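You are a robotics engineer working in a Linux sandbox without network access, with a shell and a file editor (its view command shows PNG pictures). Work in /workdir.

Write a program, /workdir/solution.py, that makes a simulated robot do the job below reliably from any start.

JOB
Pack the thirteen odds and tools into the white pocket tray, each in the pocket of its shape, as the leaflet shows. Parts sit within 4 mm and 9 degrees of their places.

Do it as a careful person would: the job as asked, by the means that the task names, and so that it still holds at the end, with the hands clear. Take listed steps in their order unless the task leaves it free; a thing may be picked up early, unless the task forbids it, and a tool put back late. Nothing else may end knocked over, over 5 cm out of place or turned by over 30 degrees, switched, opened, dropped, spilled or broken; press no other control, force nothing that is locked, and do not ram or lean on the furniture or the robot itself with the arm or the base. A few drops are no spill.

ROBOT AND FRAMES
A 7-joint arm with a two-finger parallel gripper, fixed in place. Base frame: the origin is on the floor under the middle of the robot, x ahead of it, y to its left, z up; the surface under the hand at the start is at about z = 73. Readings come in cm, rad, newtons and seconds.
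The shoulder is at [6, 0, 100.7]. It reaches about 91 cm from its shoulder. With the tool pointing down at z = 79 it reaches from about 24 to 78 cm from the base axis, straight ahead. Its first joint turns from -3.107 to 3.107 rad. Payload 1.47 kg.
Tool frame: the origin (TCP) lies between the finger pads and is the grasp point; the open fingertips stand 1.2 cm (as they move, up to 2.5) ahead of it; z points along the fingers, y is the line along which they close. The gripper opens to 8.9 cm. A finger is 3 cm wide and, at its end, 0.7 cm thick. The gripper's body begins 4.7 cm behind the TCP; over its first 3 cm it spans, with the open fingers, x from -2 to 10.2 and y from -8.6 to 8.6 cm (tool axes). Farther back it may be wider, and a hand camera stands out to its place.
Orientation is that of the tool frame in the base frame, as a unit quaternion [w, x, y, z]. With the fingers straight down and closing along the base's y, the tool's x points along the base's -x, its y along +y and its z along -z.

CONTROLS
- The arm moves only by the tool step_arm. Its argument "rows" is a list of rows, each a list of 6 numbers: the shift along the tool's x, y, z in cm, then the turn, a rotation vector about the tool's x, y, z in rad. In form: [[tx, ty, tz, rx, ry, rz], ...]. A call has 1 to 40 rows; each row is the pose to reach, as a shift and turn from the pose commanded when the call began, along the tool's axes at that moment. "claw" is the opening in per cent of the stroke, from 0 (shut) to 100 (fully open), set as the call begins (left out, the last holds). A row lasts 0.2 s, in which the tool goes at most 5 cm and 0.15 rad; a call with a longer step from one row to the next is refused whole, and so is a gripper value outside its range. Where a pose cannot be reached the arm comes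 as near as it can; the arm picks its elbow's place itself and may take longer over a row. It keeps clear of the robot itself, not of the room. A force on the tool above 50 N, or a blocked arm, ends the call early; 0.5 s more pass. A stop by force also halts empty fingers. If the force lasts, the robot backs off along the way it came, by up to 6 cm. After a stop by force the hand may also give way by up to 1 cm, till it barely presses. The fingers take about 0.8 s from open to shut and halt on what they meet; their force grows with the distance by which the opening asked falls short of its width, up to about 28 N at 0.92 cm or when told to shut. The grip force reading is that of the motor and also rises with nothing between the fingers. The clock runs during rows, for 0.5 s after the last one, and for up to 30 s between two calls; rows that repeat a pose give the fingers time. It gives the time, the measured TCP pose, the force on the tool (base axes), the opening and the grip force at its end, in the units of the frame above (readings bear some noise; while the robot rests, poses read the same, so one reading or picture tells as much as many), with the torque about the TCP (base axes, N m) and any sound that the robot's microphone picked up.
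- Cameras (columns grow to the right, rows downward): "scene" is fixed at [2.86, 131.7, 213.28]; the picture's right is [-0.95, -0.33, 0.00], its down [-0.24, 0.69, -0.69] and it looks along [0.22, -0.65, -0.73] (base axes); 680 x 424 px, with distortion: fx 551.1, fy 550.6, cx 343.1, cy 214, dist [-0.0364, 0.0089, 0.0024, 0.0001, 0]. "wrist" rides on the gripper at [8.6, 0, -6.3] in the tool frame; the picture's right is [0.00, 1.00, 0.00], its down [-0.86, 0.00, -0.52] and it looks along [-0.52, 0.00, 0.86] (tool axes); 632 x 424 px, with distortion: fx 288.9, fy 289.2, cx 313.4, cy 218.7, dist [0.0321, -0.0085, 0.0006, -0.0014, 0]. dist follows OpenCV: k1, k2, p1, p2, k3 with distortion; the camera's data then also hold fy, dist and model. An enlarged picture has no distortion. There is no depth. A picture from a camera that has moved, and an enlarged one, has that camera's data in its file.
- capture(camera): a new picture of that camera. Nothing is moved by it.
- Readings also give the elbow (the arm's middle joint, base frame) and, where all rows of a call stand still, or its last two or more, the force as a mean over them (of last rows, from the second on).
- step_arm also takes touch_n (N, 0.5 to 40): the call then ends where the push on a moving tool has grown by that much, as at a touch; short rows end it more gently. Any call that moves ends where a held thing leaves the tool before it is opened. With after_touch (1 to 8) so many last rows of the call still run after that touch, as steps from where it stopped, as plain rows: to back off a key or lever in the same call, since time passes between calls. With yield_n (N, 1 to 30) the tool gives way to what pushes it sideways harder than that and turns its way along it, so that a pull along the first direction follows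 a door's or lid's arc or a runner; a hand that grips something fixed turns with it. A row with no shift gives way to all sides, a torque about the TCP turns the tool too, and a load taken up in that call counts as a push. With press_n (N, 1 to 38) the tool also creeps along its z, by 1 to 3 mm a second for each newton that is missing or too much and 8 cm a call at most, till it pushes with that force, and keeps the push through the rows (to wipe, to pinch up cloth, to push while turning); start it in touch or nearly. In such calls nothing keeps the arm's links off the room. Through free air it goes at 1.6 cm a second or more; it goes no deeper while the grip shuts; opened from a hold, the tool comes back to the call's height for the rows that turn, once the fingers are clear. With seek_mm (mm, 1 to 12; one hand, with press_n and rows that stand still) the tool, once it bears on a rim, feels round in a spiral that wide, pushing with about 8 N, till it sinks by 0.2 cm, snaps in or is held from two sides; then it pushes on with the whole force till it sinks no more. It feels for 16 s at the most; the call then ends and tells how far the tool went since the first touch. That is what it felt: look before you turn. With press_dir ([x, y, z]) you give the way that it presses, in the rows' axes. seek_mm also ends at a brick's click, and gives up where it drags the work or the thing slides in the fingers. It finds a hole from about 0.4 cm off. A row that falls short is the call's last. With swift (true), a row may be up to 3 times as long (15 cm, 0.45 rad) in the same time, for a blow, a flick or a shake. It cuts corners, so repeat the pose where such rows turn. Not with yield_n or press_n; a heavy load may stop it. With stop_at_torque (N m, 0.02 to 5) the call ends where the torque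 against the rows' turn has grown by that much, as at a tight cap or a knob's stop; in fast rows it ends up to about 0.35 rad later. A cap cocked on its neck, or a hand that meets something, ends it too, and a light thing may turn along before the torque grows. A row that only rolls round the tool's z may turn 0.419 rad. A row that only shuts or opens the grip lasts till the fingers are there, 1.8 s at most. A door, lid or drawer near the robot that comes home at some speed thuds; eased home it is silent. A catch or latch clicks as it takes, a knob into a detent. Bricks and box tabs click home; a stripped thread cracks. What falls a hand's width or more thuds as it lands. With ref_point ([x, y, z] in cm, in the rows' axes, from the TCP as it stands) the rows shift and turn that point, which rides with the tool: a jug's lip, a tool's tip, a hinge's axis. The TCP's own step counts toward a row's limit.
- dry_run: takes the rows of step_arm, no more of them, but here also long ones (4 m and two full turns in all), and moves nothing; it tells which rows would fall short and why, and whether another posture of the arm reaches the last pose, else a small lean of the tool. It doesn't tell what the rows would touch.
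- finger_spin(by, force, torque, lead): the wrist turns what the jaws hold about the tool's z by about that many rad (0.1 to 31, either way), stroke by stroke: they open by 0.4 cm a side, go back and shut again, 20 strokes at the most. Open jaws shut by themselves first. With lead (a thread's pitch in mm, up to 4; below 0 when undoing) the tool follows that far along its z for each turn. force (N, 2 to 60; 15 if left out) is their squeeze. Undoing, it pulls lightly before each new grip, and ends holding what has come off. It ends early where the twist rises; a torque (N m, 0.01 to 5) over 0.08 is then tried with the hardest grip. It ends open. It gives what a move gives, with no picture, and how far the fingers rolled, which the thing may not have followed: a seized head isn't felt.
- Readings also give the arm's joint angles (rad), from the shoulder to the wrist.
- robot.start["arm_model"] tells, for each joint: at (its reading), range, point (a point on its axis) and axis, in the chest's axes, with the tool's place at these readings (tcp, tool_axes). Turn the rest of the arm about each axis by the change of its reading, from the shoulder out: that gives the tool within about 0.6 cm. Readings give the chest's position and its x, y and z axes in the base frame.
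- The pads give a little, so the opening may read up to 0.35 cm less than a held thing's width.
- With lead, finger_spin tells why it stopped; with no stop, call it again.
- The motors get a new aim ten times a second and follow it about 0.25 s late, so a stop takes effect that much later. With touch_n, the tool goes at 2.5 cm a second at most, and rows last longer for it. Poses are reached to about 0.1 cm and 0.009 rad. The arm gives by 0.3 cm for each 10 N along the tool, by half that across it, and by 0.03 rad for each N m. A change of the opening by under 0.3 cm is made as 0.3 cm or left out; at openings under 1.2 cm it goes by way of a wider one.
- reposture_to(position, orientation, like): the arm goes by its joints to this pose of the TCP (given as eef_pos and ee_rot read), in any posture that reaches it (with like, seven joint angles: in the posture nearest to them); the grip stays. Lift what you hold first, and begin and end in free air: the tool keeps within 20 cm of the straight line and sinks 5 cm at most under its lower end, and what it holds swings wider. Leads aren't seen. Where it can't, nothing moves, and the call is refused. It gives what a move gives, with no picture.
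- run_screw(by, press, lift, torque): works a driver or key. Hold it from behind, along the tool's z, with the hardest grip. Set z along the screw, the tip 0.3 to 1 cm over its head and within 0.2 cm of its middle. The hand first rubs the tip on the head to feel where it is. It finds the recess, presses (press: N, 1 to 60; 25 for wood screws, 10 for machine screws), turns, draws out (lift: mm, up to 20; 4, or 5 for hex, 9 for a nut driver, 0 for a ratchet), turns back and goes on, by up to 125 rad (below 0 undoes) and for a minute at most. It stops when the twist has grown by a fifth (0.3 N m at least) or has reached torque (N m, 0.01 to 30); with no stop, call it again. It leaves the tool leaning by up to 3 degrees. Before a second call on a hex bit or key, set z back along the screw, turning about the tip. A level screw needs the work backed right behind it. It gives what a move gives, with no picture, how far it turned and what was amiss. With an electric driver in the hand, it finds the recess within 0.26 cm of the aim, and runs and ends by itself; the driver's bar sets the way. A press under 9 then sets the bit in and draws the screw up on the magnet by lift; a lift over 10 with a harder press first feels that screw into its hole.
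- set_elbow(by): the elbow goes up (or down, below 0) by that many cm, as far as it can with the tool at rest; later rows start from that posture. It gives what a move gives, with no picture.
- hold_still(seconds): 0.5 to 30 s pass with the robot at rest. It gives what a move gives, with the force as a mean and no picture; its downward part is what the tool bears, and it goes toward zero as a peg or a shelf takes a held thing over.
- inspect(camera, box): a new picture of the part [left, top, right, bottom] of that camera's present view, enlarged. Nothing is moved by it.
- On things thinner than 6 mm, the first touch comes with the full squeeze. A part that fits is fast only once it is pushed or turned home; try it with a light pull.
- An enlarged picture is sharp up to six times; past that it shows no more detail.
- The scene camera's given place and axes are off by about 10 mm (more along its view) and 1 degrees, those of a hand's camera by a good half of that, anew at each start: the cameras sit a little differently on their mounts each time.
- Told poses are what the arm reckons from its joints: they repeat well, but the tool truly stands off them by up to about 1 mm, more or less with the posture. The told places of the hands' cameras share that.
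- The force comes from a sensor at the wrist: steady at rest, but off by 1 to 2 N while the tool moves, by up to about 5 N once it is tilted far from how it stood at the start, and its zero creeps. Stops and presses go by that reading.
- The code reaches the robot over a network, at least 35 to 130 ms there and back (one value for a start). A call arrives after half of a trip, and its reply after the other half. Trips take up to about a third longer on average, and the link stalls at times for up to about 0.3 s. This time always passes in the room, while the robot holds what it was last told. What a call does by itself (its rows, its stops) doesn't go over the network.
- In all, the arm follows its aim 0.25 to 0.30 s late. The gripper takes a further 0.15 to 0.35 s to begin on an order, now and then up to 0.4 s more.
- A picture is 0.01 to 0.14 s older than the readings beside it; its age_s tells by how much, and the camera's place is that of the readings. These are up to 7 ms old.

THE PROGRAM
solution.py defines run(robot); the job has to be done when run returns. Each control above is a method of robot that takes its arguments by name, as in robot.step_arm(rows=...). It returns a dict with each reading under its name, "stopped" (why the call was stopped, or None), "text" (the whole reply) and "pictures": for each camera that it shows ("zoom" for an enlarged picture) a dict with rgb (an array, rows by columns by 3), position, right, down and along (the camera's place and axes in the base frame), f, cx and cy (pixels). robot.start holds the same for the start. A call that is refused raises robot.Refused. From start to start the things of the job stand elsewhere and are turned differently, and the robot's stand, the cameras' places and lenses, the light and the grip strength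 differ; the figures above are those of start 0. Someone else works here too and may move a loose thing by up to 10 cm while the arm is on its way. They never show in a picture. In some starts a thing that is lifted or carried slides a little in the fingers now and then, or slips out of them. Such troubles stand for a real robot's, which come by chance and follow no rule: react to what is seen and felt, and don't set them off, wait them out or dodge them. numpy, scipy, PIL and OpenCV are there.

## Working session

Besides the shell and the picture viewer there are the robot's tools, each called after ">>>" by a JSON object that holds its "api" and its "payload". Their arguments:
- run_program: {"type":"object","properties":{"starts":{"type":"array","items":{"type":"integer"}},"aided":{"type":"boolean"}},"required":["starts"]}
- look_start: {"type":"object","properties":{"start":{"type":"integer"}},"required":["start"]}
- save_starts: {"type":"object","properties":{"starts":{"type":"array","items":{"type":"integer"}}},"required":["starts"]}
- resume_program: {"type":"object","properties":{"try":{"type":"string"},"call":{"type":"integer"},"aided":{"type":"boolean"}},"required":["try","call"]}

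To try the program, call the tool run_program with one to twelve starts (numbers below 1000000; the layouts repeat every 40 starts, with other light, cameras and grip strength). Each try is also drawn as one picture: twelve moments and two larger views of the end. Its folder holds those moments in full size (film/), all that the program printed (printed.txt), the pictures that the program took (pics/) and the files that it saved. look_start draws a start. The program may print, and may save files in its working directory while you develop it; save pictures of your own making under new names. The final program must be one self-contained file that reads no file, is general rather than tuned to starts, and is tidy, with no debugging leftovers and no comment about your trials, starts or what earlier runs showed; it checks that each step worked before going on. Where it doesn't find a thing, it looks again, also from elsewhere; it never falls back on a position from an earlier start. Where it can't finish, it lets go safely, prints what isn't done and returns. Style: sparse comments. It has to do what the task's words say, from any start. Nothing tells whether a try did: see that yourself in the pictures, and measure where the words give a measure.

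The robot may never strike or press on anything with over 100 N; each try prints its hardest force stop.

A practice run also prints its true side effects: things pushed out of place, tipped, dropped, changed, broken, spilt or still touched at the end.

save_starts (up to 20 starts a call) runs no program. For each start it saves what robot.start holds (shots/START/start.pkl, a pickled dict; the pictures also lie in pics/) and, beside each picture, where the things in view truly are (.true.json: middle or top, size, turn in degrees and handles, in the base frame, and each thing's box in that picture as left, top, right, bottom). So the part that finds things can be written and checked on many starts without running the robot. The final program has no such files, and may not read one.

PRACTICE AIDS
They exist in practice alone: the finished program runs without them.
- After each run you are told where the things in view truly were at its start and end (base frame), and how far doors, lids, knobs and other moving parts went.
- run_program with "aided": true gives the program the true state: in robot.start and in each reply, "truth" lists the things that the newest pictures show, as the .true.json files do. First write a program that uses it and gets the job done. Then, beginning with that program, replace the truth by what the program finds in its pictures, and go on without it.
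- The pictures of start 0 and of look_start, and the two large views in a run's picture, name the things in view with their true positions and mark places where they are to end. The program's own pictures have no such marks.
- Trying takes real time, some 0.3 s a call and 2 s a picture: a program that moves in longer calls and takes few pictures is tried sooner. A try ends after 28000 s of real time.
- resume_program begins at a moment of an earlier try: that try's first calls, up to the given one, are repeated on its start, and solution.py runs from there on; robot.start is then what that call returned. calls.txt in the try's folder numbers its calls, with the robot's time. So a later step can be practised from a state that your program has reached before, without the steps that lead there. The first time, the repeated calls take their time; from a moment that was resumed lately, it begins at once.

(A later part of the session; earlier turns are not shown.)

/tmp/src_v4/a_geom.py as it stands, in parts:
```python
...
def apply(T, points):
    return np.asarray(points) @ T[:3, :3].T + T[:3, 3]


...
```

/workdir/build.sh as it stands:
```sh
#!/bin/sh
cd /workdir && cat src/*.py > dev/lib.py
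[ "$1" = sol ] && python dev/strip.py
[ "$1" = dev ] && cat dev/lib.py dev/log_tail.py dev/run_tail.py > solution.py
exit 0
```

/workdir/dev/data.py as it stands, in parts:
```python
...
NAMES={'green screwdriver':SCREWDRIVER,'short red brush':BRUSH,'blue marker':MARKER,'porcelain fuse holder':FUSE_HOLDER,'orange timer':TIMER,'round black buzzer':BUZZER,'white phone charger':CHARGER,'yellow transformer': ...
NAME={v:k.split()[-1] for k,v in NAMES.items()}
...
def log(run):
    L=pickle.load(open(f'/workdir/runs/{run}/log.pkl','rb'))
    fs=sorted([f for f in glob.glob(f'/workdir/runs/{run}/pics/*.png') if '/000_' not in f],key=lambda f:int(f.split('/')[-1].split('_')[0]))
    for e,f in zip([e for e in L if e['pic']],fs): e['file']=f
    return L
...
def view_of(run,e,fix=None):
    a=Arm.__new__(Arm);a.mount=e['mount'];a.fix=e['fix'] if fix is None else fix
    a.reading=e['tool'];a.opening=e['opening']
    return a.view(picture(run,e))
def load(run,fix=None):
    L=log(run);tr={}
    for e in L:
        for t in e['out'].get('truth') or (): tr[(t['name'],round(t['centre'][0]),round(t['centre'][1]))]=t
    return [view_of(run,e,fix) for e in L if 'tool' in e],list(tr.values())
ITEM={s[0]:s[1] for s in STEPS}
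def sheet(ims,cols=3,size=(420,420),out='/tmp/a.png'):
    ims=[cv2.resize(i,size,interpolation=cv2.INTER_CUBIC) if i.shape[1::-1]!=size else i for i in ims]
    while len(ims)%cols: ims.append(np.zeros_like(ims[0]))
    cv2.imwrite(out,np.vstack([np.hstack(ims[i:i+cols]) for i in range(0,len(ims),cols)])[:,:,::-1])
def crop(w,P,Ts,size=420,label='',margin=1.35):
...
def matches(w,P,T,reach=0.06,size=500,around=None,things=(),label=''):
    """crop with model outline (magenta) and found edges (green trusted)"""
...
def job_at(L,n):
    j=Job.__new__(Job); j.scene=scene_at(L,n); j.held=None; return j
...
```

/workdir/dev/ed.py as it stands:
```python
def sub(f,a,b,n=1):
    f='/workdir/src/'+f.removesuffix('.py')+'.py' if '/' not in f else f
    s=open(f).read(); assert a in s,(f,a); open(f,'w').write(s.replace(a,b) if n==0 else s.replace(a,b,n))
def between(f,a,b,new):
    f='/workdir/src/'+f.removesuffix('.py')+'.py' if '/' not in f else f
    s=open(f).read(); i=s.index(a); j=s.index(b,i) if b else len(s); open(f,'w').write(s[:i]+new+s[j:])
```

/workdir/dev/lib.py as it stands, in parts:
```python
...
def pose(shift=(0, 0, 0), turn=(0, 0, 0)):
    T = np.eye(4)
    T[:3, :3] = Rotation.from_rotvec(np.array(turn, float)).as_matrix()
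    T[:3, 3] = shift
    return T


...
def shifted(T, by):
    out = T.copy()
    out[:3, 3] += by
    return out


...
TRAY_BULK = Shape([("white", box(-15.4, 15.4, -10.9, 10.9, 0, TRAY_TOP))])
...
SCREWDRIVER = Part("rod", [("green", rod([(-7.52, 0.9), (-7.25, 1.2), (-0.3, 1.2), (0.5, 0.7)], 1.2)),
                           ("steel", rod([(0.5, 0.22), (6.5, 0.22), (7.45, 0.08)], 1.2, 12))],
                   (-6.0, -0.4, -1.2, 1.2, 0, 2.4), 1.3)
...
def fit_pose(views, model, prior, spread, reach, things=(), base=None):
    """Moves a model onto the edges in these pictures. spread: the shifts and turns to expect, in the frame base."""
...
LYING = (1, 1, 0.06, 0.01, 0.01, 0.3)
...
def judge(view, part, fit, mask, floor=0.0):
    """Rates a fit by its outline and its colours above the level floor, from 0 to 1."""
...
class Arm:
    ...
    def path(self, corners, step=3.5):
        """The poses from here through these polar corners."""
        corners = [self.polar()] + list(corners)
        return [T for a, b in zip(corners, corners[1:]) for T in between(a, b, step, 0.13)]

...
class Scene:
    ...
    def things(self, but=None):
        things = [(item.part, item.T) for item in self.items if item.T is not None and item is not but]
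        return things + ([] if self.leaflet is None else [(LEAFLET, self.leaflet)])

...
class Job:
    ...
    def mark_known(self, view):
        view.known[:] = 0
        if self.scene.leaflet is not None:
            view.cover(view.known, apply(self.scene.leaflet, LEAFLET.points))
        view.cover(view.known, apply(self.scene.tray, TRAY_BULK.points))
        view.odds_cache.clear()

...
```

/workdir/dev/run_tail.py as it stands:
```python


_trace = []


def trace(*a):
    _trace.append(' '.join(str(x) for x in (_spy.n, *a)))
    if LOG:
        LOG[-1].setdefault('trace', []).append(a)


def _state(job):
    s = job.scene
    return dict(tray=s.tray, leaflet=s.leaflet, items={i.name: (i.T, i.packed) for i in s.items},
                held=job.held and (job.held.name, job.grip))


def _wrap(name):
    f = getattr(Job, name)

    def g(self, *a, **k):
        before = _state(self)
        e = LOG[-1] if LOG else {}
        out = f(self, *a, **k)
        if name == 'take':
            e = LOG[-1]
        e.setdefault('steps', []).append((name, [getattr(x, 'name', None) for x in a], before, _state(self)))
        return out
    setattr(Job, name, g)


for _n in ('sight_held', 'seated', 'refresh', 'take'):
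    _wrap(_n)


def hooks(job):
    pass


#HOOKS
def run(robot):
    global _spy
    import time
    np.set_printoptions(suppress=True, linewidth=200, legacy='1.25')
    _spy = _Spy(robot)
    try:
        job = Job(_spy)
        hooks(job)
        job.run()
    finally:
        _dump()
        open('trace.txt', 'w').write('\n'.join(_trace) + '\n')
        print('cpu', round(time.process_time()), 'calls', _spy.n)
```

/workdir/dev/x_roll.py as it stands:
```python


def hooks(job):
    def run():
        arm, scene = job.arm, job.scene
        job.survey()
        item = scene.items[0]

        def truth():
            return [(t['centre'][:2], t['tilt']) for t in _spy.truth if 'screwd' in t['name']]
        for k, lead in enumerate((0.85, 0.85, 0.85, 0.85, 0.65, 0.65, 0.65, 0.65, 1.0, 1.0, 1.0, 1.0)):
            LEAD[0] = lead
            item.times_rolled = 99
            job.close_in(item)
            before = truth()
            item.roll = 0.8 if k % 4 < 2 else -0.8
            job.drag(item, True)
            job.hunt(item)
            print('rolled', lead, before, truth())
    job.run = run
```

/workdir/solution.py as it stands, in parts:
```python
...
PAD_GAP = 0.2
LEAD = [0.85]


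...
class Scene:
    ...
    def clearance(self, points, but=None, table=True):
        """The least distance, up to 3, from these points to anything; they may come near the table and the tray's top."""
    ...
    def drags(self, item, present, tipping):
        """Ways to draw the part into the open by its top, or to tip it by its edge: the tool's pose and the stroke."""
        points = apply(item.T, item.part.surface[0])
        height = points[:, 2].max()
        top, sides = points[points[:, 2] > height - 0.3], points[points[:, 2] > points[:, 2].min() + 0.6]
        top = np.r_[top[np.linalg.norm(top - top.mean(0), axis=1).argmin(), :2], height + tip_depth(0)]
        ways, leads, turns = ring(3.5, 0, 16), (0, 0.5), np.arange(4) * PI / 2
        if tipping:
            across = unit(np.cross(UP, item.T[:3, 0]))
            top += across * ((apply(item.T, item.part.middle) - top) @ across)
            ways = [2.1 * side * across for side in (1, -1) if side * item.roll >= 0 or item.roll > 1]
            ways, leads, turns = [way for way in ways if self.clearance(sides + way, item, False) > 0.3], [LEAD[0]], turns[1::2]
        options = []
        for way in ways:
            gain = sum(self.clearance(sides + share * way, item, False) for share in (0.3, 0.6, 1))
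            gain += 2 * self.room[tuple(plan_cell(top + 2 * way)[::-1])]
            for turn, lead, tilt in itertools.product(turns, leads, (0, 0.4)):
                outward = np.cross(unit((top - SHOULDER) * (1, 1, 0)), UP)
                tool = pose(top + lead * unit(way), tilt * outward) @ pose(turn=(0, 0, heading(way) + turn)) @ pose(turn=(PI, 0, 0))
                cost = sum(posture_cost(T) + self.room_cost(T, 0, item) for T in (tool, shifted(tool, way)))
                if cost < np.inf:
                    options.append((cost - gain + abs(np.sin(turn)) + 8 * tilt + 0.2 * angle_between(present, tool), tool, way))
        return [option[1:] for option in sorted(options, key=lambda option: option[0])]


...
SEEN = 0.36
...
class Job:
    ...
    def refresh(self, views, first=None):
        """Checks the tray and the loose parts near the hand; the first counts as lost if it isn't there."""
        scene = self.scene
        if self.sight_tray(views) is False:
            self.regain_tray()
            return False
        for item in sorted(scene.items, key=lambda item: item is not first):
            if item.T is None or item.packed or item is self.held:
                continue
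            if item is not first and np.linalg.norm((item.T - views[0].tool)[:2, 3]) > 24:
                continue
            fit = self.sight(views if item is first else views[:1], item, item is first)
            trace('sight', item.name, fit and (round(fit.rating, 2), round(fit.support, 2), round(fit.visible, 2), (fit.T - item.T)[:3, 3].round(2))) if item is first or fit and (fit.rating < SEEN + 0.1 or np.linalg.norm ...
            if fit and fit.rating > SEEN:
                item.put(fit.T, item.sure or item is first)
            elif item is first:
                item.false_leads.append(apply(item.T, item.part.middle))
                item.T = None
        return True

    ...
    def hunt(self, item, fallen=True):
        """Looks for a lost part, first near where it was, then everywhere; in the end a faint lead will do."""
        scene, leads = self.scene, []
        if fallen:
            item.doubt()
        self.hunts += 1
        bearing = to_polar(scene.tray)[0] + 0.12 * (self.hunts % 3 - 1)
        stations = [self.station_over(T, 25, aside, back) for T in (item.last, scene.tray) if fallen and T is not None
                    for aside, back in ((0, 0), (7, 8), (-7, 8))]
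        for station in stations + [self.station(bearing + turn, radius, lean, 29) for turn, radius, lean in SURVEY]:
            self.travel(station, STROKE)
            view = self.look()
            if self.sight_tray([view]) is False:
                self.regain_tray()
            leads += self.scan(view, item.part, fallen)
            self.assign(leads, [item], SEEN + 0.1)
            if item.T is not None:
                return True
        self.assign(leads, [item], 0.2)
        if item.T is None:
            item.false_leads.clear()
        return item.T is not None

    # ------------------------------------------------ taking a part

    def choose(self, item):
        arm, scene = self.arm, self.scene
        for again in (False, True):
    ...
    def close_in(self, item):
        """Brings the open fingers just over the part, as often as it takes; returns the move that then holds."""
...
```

>>> {"api": "run_program", "payload": {"starts": [28], "aided": true}}

```text
start 28: the program crashed; ended at 93 s after 43 calls; force stops 0; side effects: none; picture: runs/021_start28/film.png
truly, at the start (base frame, cm): white pocket tray middle [44.7, 26.4, 74.1], turned -45.0 degrees; short red brush middle [59.1, 35.5, 73.9], turned -52.0 degrees; blue marker middle [41.9, 62.4, 74.0], turned -74.0 degrees; porcelain fuse holder middle [35.7, 9.2, 74.2], turned 125.0 degrees; orange timer middle [68.8, 20.9, 74.5], turned 130.0 degrees; round black buzzer middle [58.2, -6.7, 74.0], turned -42.0 degrees; white phone charger middle [20.2, 36.1, 74.4], turned -2.0 degrees; yellow transformer middle [50.4, -1.1, 74.8], turned -144.0 degrees; dark red scent bottle middle [20.9, 25.3, 76.4], turned -14.0 degrees; teal block battery middle [14.8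, 41.2, 75.4], turned 9.0 degrees; tall blue capacitor middle [63.0, -2.4, 75.1], turned 139.0 degrees; round silver motor middle [6.9, 41.3, 75.6], turned 69.0 degrees
truly, at the end (base frame, cm): white pocket tray middle [44.7, 26.4, 74.1], turned -45.0 degrees; green screwdriver middle [26.2, 44.4, 74.3], turned -58.0 degrees; short red brush middle [59.1, 35.5, 73.9], turned -52.0 degrees; blue marker middle [41.9, 62.4, 74.0], turned -74.0 degrees; porcelain fuse holder middle [35.7, 9.2, 74.2], turned 125.0 degrees; orange timer middle [68.8, 20.9, 74.5], turned 130.0 degrees; round black buzzer middle [58.2, -6.7, 74.0], turned -42.0 degrees; white phone charger middle [20.2, 36.1, 74.4], turned -2.0 degrees; yellow transformer middle [50.4, -1.1, 74.8], turned -144.0 degrees; dark red scent bottle middle [20.9, 25.3, 76.4], turned -14.0 degrees; teal block battery middle [14.8, 41.2, 75.4], turned 9.0 degrees; tall blue capacitor middle [8.5, 51.4, 75.1], turned -66.0 degrees; tall blue capacitor middle [63.0, -2.4, 75.1], turned 139.0 degrees; round silver motor middle [6.9, 41.3, 75.6], turned 69.0 degrees; stub aerial middle [3.2, 55.5, 76.5], turned -45.0 degrees; radio front shell middle [11.0, 70.4, 75.2], turned -45.0 degrees
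rolled 0.85 [([25.7, 44.1], 0)] [([26.2, 44.4], 45)]
cpu 27 calls 43
Traceback (most recent call last):
  File "solution.py", line 2073, in run
    job.run()
    ~~~~~~~^^
  File "solution.py", line 2094, in run
    job.drag(item, True)
    ~~~~~~~~^^^^^^^^^^^^
  File "solution.py", line 1765, in drag
    for tool, way in self.scene.drags(item, arm.aim, tipping)[:6]:
                     ~~~~~~~~~~~~~~~~^^^^^^^^^^^^^^^^^^^^^^^^
  File "solution.py", line 1358, in drags
    points = apply(item.T, item.part.surface[0])
  File "solution.py", line 43, in apply
    return np.asarray(points) @ T[:3, :3].T + T[:3, 3]
                                ~^^^^^^^^
TypeError: 'NoneType' object is not subscriptable
```

```bash
cd /workdir && tail -8 runs/021_start28/trace.txt | cut -c1-170; cat > /tmp/v.py <<'EOF'
import sys; sys.path.insert(0,'/workdir/dev')
from data import *
r='021_start28';L=log(r);ims=[]
for e in [e for e in L if e['call']=='capture'][-2:]:
    w=view_of(r,e);t=[t for t in e['out']['truth'] if 'screwd' in t['name']][0];T=pose(t['centre'],(0,0,np.radians(t['yaw'])))@pose((0,0,-1.2))
    print(t);ims+=[w.rgb[:,104:528],crop(w,SCREWDRIVER,[T],424)]
sheet(ims,4,(424,424))
EOF
python /tmp/v.py
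```

```text
27 move screwdriver True 3.9 (0, 0) [ 1.21 49.94 76.32  0.   -0.    0.98] [ 0.8  37.72 77.21  0.   -0.    1.57]
30 sight screwdriver (0.63, 0.72, 1.0, array([0.09, 0.02, 0.02]))
32 sight screwdriver (0.45, 0.56, 1.0, array([-0.15,  0.  ,  0.05]))
33 drag screwdriver [ 1.8  1.1 -0. ]
35 short  [ 0.01 -0.09  0.85] [0. 0. 0.]
39 found screwdriver 0.47 [26.4 44.6 74.2] [ 0. -0.  1.]
40 move screwdriver True 3.9 (0, 0) [ 1.19 50.98 76.32  0.   -0.    0.89] [ 0.8  37.84 77.21  0.   -0.    1.57]
43 sight screwdriver (0.34, 0.43, 1.0, array([-0.37, -0.31,  0.01]))
{'name': 'green screwdriver', 'centre': [26.2, 44.4, 74.3], 'size': [15.0, 2.4, 2.4], 'yaw': -58.0, 'tilt': 45, 'foot_top_z': [72.6, 76.0]}
{'name': 'green screwdriver', 'centre': [26.2, 44.4, 74.3], 'size': [15.0, 2.4, 2.4], 'yaw': -58.0, 'tilt': 45, 'foot_top_z': [72.6, 76.0]}
```

View /tmp/a.png

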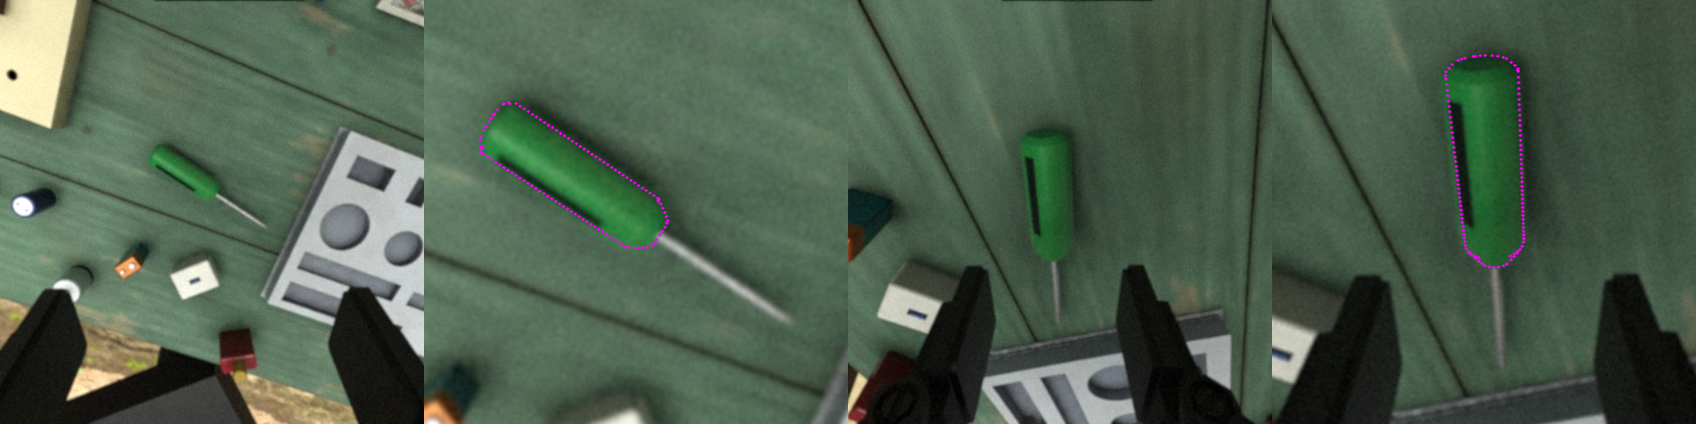

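```bash
cd /workdir && grep 'sight screwdriver' runs/01[3-9]*/trace.txt runs/02*/trace.txt | sed 's|runs/||; s|/trace.txt||' | awk '{printf "%s %s%s ", $1,$4,$5}' | fold -w 220; cat > /tmp/v.py <<'EOF'
import sys; sys.path.insert(0,'/workdir/dev')
from data import *
ims=[]
for r,n in (('021_start28',30),('021_start28',32),('021_start28',43),('017_start17',33),('013_start2',33),('017_start9',33)):
    L=log(r);e=[e for e in L if e['call']=='capture' and e['n']>=n][0]
    w=view_of(r,e);t=[t for t in e['out']['truth'] if 'screwd' in t['name']][0];T=pose(t['centre'],(0,0,np.radians(t['yaw'])))@pose((0,0,-1.2))
    j=job_at(L,e['n']);j.mark_known(w)
    f=fit_pose([w],SCREWDRIVER,T,LYING,.4)
    ims.append(matches(w,SCREWDRIVER,f.T,size=560,label=f'{r} {n} {f.support:.2f}'))
sheet(ims,3,(560,560))
EOF
python /tmp/v.py
```

```text
013_start15:31 (0.81,0.86, 013_start15:33 (0.68,0.76, 013_start2:31 (0.89,0.91, 013_start2:33 (0.77,0.79, 013_start5:31 (0.77,0.83, 013_start5:33 (0.51,0.59, 013_start6:31 (0.79,0.82, 013_start6:33 (0.73,0.75, 014_start0
:34 (0.73,0.79, 014_start0:36 (0.45,0.52, 014_start16:31 (0.79,0.85, 014_start16:33 (0.76,0.86, 014_start17:31 (0.72,0.8, 014_start17:33 (0.64,0.74, 014_start21:31 (0.75,0.8, 014_start21:33 (0.48,0.65, 014_start23:31 (0.
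85,0.87, 014_start23:33 (0.77,0.79, 014_start26:31 (0.84,0.85, 014_start26:33 (0.75,0.8, 014_start7:31 (0.85,0.87, 014_start7:33 (0.74,0.76, 016_start17:31 (0.73,0.82, 016_start17:33 (0.57,0.71, 016_start17:56 (0.57,0.64
, 016_start17:59 (0.54,0.6, 016_start21:31 (0.79,0.85, 016_start21:33 (0.54,0.68, 016_start21:52 (0.68,0.75, 016_start21:55 (0.47,0.58, 016_start21:68 (0.26,0.33, 016_start21:76 (0.45,0.56, 016_start21:78 (0.41,0.51, 016
_start21:90 (0.71,0.83, 016_start21:174 (0.4,0.48, 016_start21:304 (0.4,0.5, 016_start21:367 (0.13,0.17, 016_start21:371 (0.55,0.78, 016_start21:474 (0.27,0.33, 016_start21:563 (0.32,0.34, 016_start21:812 (0.21,0.26, 016
_start21:816 (0.24,0.31, 016_start21:818 (0.14,0.15, 016_start21:1114 (0.42,0.53, 016_start21:1196 (0.7,0.9, 016_start3:31 (0.86,0.88, 016_start3:33 (0.77,0.79, 016_start3:52 (0.7,0.8, 016_start3:55 (0.72,0.84, 017_start
17:31 (0.7,0.79, 017_start17:33 (0.63,0.74, 017_start17:52 (0.66,0.77, 017_start17:58 (0.64,0.76, 017_start17:65 (0.62,0.71, 017_start17:81 (0.56,0.68, 017_start17:87 (0.64,0.78, 017_start17:94 (0.54,0.66, 017_start17:97
 (0.57,0.69, 017_start21:31 (0.82,0.86, 017_start21:33 (0.53,0.66, 017_start21:49 (0.58,0.66, 017_start21:51 (0.45,0.56, 017_start21:83 (0.62,0.71, 017_start21:86 (0.37,0.43, 017_start9:31 (0.86,0.88, 017_start9:33 (0.71
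,0.75, 017_start9:49 (0.85,0.87, 017_start9:51 (0.71,0.74, 018_start2:62 (0.45,0.57, 018_start2:94 (0.46,0.57, 018_start2:110 (0.43,0.54, 019_start16:30 (0.78,0.83, 019_start16:32 (0.78,0.86, 019_start16:44 (0.79,0.85, 0
19_start16:46 (0.76,0.86, 019_start16:59 (0.8,0.86, 019_start16:61 (0.76,0.86, 019_start16:68 (0.84,0.91, 019_start16:70 (0.76,0.86, 019_start16:78 (0.78,0.88, 019_start16:80 (0.66,0.77, 019_start16:88 (0.72,0.81, 019_st
art16:90 (0.59,0.7, 019_start16:98 (0.67,0.77, 019_start16:100 (0.56,0.64, 019_start16:108 (0.82,0.88, 019_start16:110 (0.74,0.86, 019_start16:118 (0.81,0.88, 019_start16:120 (0.64,0.76, 019_start16:128 (0.69,0.77, 019_s
tart16:130 (0.57,0.68, 019_start2:30 (0.89,0.91, 019_start2:32 (0.7,0.73, 019_start2:36 (0.86,0.88, 019_start2:38 (0.75,0.77, 019_start2:50 (0.86,0.87, 019_start2:52 (0.77,0.79, 019_start2:65 (0.88,0.9, 019_start2:67 (0.
74,0.76, 019_start28:30 (0.65,0.73, 019_start28:32 (0.47,0.59, 019_start28:47 (0.67,0.75, 019_start28:49 (0.48,0.59, 019_start28:65 (0.63,0.7, 019_start28:67 (0.45,0.52, 020_start28:30 (0.66,0.73, 020_start28:32 (0.45,0.
56, 020_start28:47 (0.64,0.71, 020_start28:49 (0.46,0.58, 020_start28:86 (0.65,0.73, 020_start28:88 (0.47,0.59, 021_start28:30 (0.63,0.72, 021_start28:32 (0.45,0.56, 021_start28:43 (0.34,0.43, 
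```

View /tmp/a.png

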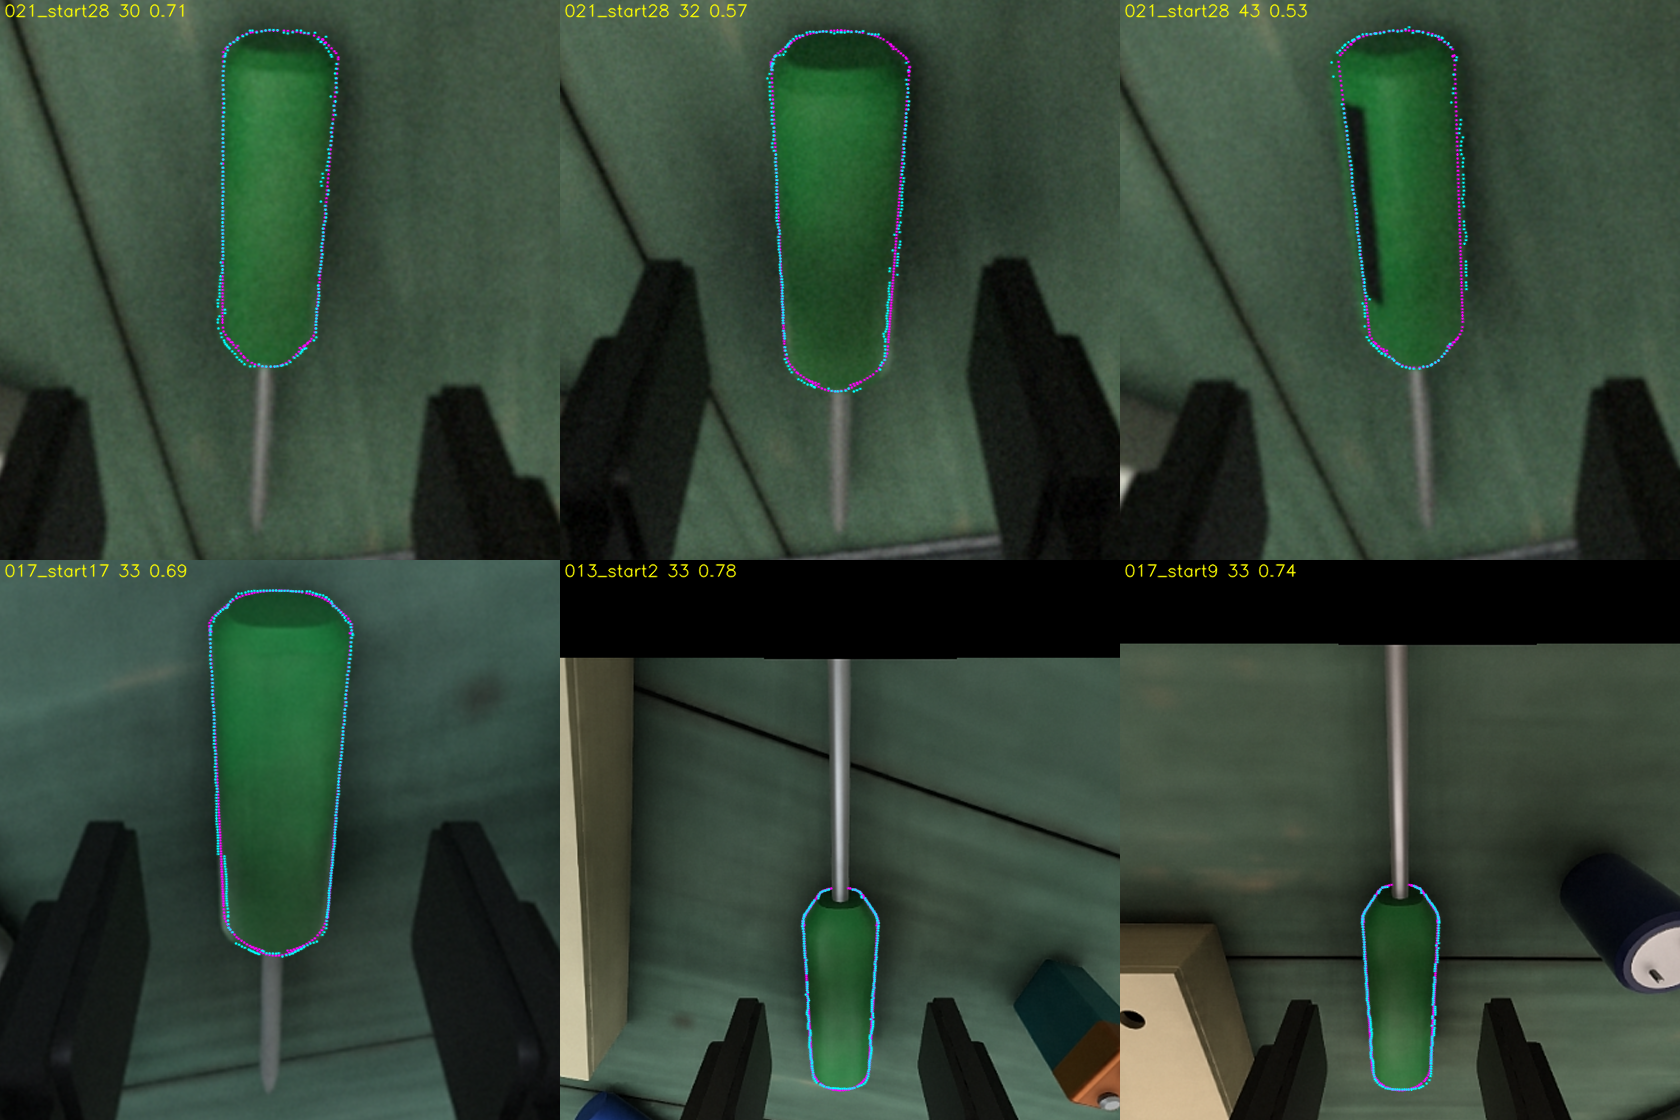

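```bash
cd /workdir && sed -n '/    def outline/,$p' src/a_geom.py; cat > dev/t_margin.py <<'EOF'
import sys,os; sys.path.insert(0,'/workdir/dev')
from data import *
import collections
D=collections.defaultdict(list)
for r in sorted(map(os.path.basename,sum((glob.glob(f'/workdir/runs/{p}*') for p in sys.argv[1:]),[]))):
    L=pickle.load(open(f'/workdir/runs/{r}/log.pkl','rb'));cur=None
    for e in L:
        for t in e.get('trace',()):
            if t[0]=='move': cur=t[1]
            if t[0]=='sight' and t[1]==cur and t[2]:
                P=ITEM[cur];ts=[x for x in e['out'].get('truth') or () if NAMES.get(x['name']) is P and x['tilt']<5 and x['foot_top_z'][0]<73.2]
                st=[s for s in e.get('steps',()) if s[0]=='refresh']
                if st and st[0][2]['items'][cur][0] is not None and any(np.linalg.norm(x['centre']-apply(st[0][2]['items'][cur][0],P.middle))<.6 for x in ts): D[NAME[P]].append((t[2][0],r[1:3]+'_'+r.split('start')[1],e['n']))
for k,v in D.items(): print(k,len(v),'median',np.median([x[0] for x in v]).round(2),*[f'{a}({b}:{c})' for a,b,c in sorted(v)[:4]])
EOF
python dev/t_margin.py 013 014 016 017 019
```

```text
    def outline(self, eye, focal, count):
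        """Visible points where the colour changes: place, direction across, colours behind and ahead."""
        facing = self.planes[:, :3] @ eye + self.planes[:, 3] > 0
        one, two = facing[self.edges[:, 2]], facing[self.edges[:, 3]]
        edges = self.edges[(one != two) | (one & self.sharp)]
        a, b = self.points[edges[:, 0]], self.points[edges[:, 1]]
        length = np.linalg.norm(unit(b - eye) - unit(a - eye), axis=1) * focal + 1e-9
        end = np.cumsum(length)
        count = int(np.clip(end[-1] / 1.5, 8, count))
        s = (np.arange(count) + 0.5) / count * end[-1]
        k = np.searchsorted(end, s)
        along = (end[k] - s) / length[k]
        points = b[k] + (a[k] - b[k]) * along[:, None]
        rays = points - eye
        across = unit(np.cross(rays, b[k] - a[k]))
        aside = across * np.maximum(1.2 * np.linalg.norm(rays, axis=1, keepdims=True) / focal, 0.04)
        seen = self.cast(eye, rays, -0.004)[0] > 1
        t, solid = self.cast(eye, np.vstack([rays - aside, rays + aside]))
        solid = np.where(np.isfinite(t), solid, -1).reshape(2, -1)
        colour = np.append(self.colours, -1)[solid]
        keep = seen & (colour[0] != colour[1]) & (solid == edges[k, 4]).any(0)
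        return points[keep], across[keep], colour[:, keep]
screwdriver 69 median 0.75 0.45(14_0:36) 0.45(19_28:67) 0.47(19_28:32) 0.48(14_21:33)
brush 47 median 0.66 0.27(14_17:58) 0.43(13_5:57) 0.47(17_17:139) 0.48(17_17:121)
marker 52 median 0.88 0.54(14_0:92) 0.61(14_16:81) 0.68(14_17:197) 0.72(17_21:152)
holder 45 median 0.82 0.51(14_21:157) 0.66(14_16:105) 0.67(13_5:105) 0.71(14_0:116)
timer 60 median 0.74 0.56(14_21:186) 0.61(13_6:133) 0.63(13_6:135) 0.64(13_6:128)
buzzer 42 median 0.78 0.32(14_21:210) 0.4(17_21:316) 0.43(14_17:274) 0.49(17_21:310)
charger 63 median 0.8 0.61(14_21:285) 0.63(16_21:351) 0.65(14_17:302) 0.65(17_21:366)
transformer 40 median 0.77 0.6(17_9:488) 0.62(14_26:213) 0.64(17_9:472) 0.64(17_9:490)
bottle 42 median 0.7 0.58(14_21:331) 0.59(14_0:550) 0.59(14_26:237) 0.6(14_21:333)
battery 63 median 0.72 0.56(16_3:461) 0.56(17_9:581) 0.57(13_15:258) 0.57(17_9:559)
capacitor 115 median 0.9 0.55(14_21:389) 0.65(14_21:383) 0.66(14_21:387) 0.76(14_26:328)
motor 46 median 0.66 0.56(17_17:1048) 0.58(14_23:697) 0.59(14_17:460) 0.6(14_0:838)
```

```bash
cd /workdir && sed -n '/^def lathe/,/    def outline/p' src/a_geom.py
```

```text
def lathe(profile, at=(0, 0), sides=32):
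    """Points of an upright turned shape; profile lists (height, radius)."""
    a = np.arange(sides) * 2 * PI / sides
    grow = 1 + (PI / sides) ** 2 / 3
    return np.vstack([np.column_stack([at[0] + r * grow * np.cos(a), at[1] + r * grow * np.sin(a), np.full(sides, h)])
                      for h, r in profile])


def rod(profile, height, sides=24):
    """The same, lying along x at this height."""
    return lathe(profile, (0, height), sides)[:, [2, 0, 1]]


class Shape:
    """A union of convex solids, each given as (colour, points)."""

    def __init__(self, solids):
        self.colours = np.array([COLOURS.index(c) for c, _ in solids])
        self.points = np.vstack([p for _, p in solids])
        planes, edges, triangles, self.first = [], [], [], []
        n_points = n_planes = 0
        for k, (_, points) in enumerate(solids):
            hull = ConvexHull(points)
            own, face = np.unique(np.round(hull.equations, 5) + 0.0, axis=0, return_inverse=True)
            face = face.ravel() + n_planes
            stout = np.sort(np.ptp(points, axis=0))[1] > 0.5  # thin shafts glint, so their edges mislead
            for t, (corners, beside) in enumerate(zip(hull.simplices + n_points, hull.neighbors)):
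                triangles.append([*corners, face[t], k])
                edges += [[corners[(j + 1) % 3], corners[(j + 2) % 3], face[t], face[o], k]
                          for j, o in enumerate(beside) if stout and face[t] < face[o]]
            planes.append(own)
            self.first.append(n_planes)
            n_points += len(points)
            n_planes += len(own)
        self.planes, self.edges, self.triangles = np.vstack(planes), np.array(edges), np.array(triangles)
        self.sharp = (self.planes[self.edges[:, 2], :3] * self.planes[self.edges[:, 3], :3]).sum(1) < 0.85
        self.low, self.high = self.points.min(0), self.points.max(0)
        self.middle = (self.low + self.high) / 2
        self.radius = np.linalg.norm(self.points - self.middle, axis=1).max()

    def distance(self, points):
        """A lower bound of each point's distance to the shape, below 0 inside."""
        height = points @ self.planes[:, :3].T + self.planes[:, 3]
        return np.maximum.reduceat(height, self.first, axis=1).min(1)

    def cast(self, origin, rays, grow=0.0):
        """Where each ray first meets the shape, in ray lengths (inf if nowhere), and which solid."""
        height = (self.planes[:, :3] @ origin + self.planes[:, 3] - grow).astype(np.float32)
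        rate = (rays @ self.planes[:, :3].T).astype(np.float32)
        rate[rate == 0] = 1e-9
        t = -height / rate
        enter = np.maximum.reduceat(np.where(rate < 0, t, 0), self.first, axis=1)
        leave = np.minimum.reduceat(np.where(rate > 0, t, np.inf), self.first, axis=1)
        enter[enter >= leave] = np.inf
        return enter.min(1), enter.argmin(1)

    def skin(self, count):
        """Evenly spread surface points, with their normals and solids."""
        a, b, c = (self.points[self.triangles[:, i]] for i in range(3))
        area = np.cumsum(np.linalg.norm(np.cross(b - a, c - a), axis=1))
        i = np.arange(count) + 0.5
        t = np.searchsorted(area, i / count * area[-1])
        u, v = np.sqrt(i * 0.7548776662 % 1)[:, None], (i * 0.5698402910 % 1)[:, None]
        points = a[t] * (1 - u) + u * (b[t] * (1 - v) + c[t] * v)
        normals = self.planes[self.triangles[t, 3], :3]
        free = self.distance(points + 0.004 * normals) > 0
        return points[free], normals[free], self.triangles[t[free], 4]

    def outline(self, eye, focal, count):
```

```bash
cd /workdir && cat > /tmp/v.py <<'EOF'
import sys,os; sys.path.insert(0,'/workdir/dev')
from data import *
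import collections
D=collections.defaultdict(list);rng=np.random.default_rng(0)
for r in sorted(map(os.path.basename,glob.glob('/workdir/runs/01[34]*'))):
    L=log(r)
    for e in L:
        for name,args,b,a in e.get('steps',()):
            if name=='refresh' and len(args)>1 and args[1] and e['call']=='capture' and a['items'][args[1]][0] is not None:
                w=view_of(r,e);j=job_at(L,e['n']);j.mark_known(w);it=[i for i in j.scene.items if i.name==args[1]][0]
                for _ in range(2):
                    ang=rng.uniform(0,6.28);T=shifted(it.T,rng.uniform(1.5,7)*np.array([np.cos(ang),np.sin(ang),0]))
                    f=fit_pose([w],it.part,T,LYING,.4,j.scene.things(it)+[(TRAY_BULK,j.scene.tray)])
                    if np.linalg.norm((f.T-T)[:3,3])<.4 and judge(w,it.part,f,w.blind*0).visible>.5: D[NAME[it.part]].append(f.support)
for k,v in D.items(): print(k,len(v),np.percentile(v,[50,90,97,100]).round(2))
EOF
python /tmp/v.py
```

```text
screwdriver 31 [0.01 0.11 0.22 0.29]
brush 37 [0.04 0.18 0.35 0.37]
marker 39 [0.04 0.19 0.36 0.46]
holder 33 [0.06 0.19 0.26 0.46]
timer 59 [0.04 0.07 0.08 0.11]
buzzer 51 [0.06 0.17 0.26 0.27]
charger 45 [0.04 0.14 0.17 0.2 ]
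transformer 44 [0.07 0.18 0.2  0.21]
bottle 32 [0.05 0.18 0.19 0.22]
battery 44 [0.   0.06 0.08 0.1 ]
capacitor 162 [0.03 0.16 0.27 0.38]
motor 46 [0.06 0.15 0.16 0.17]
```

```bash
cd /workdir && cat > /tmp/e8.py <<'EOF'
import sys; sys.path.insert(0,'/workdir/dev')
from ed import *
sub('f_job','''            if fit and fit.rating > SEEN:
                item.put''','''            if fit and fit.rating > SEEN - 0.1 * (item.sure and np.linalg.norm((fit.T - item.T)[:3, 3]) < 0.5):
                item.put''')
sub('/workdir/dev/x_roll.py','''            job.close_in(item)
''','''            item.false_leads.clear()
            while not job.close_in(item):
                print('missed')
                item.false_leads.clear()
                job.hunt(item)
                item.sure = True
''')
EOF
python /tmp/e8.py; ./build.sh dev; cat dev/x_roll.py >> solution.py
```

```text
(no output)
```

>>> {"api": "run_program", "payload": {"starts": [28], "aided": true}}

```text
start 28: the program ran to its end; ended at 634 s after 402 calls; force stops 0; side effects: none; picture: runs/022_start28/film.png
truly, at the start (base frame, cm): white pocket tray middle [44.7, 26.4, 74.1], turned -45.0 degrees; short red brush middle [59.1, 35.5, 73.9], turned -52.0 degrees; blue marker middle [41.9, 62.4, 74.0], turned -74.0 degrees; porcelain fuse holder middle [35.7, 9.2, 74.2], turned 125.0 degrees; orange timer middle [68.8, 20.9, 74.5], turned 130.0 degrees; round black buzzer middle [58.2, -6.7, 74.0], turned -42.0 degrees; white phone charger middle [20.2, 36.1, 74.4], turned -2.0 degrees; yellow transformer middle [50.4, -1.1, 74.8], turned -144.0 degrees; dark red scent bottle middle [20.9, 25.3, 76.4], turned -14.0 degrees; teal block battery middle [14.8, 41.2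, 75.4], turned 9.0 degrees; tall blue capacitor middle [63.0, -2.4, 75.1], turned 139.0 degrees; round silver motor middle [6.9, 41.3, 75.6], turned 69.0 degrees
truly, at the end (base frame, cm): white pocket tray middle [44.7, 26.4, 74.1], turned -45.0 degrees; green screwdriver middle [26.7, 44.5, 74.3], turned -61.0 degrees; short red brush middle [59.1, 35.5, 73.9], turned -52.0 degrees; blue marker middle [41.9, 62.4, 74.0], turned -74.0 degrees; porcelain fuse holder middle [35.7, 9.2, 74.2], turned 125.0 degrees; orange timer middle [68.8, 20.9, 74.5], turned 130.0 degrees; round black buzzer middle [58.2, -6.7, 74.0], turned -42.0 degrees; white phone charger middle [20.2, 36.1, 74.4], turned -2.0 degrees; yellow transformer middle [50.4, -1.1, 74.8], turned -144.0 degrees; dark red scent bottle middle [20.9, 25.3, 76.4], turned -14.0 degrees; teal block battery middle [14.8, 41.2, 75.4], turned 9.0 degrees; tall blue capacitor middle [8.5, 51.4, 75.1], turned -66.0 degrees; tall blue capacitor middle [63.0, -2.4, 75.1], turned 139.0 degrees; round silver motor middle [6.9, 41.3, 75.6], turned 69.0 degrees; stub aerial middle [3.2, 55.5, 76.5], turned -45.0 degrees; white radio knob middle [-1.1, 62.6, 73.9], turned -45.0 degrees
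rolled 0.85 [([25.7, 44.1], 0)] [([25.6, 44.1], 0)]
rolled 0.85 [([25.6, 44.1], 0)] [([26.2, 44.3], 45)]
rolled 0.85 [([26.2, 44.3], 45)] [([26.3, 44.4], 45)]
rolled 0.85 [([26.3, 44.4], 45)] [([26.3, 44.4], 45)]
rolled 0.65 [([26.3, 44.4], 45)] [([26.7, 44.6], 90)]
rolled 0.65 [([26.7, 44.6], 90)] [([27.0, 44.6], 135)]
missed
rolled 0.65 [([27.0, 44.6], 135)] [([27.2, 44.5], 180)]
rolled 0.65 [([27.2, 44.5], 180)] [([26.3, 44.2], 135)]
rolled 1.0 [([26.3, 44.2], 135)] [([26.2, 44.1], 135)]
rolled 1.0 [([26.2, 44.1], 135)] [([26.2, 44.1], 135)]
rolled 1.0 [([26.2, 44.1], 135)] [([26.7, 44.4], 135)]
rolled 1.0 [([26.7, 44.4], 135)] [([26.7, 44.5], 135)]
cpu 126 calls 402
```

```bash
cd /workdir && cat > /tmp/e9.py <<'EOF'
import sys; sys.path.insert(0,'/workdir/dev')
from ed import *
sub('e_plan','\nLEAD = [0.85]','')
sub('e_plan','''            ways, leads, turns = [way for way in ways if self.clearance(sides + way, item, False) > 0.3], [LEAD[0]], turns[1::2]
''','''            ways = [way for way in ways if self.clearance(sides + way, item, False) > 0.3]
            leads, turns = [0.9 if not item.roll else 0.65 if item.roll > 1 else 0.4], turns[1::2]
''')
EOF
python /tmp/e9.py; ./build.sh dev; sed 's/^SEED, ONLY, EARLY = .*/SEED, ONLY, EARLY = 1, (), 0.2/' dev/x_drop.py >> solution.py
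```

```text
(no output)
```

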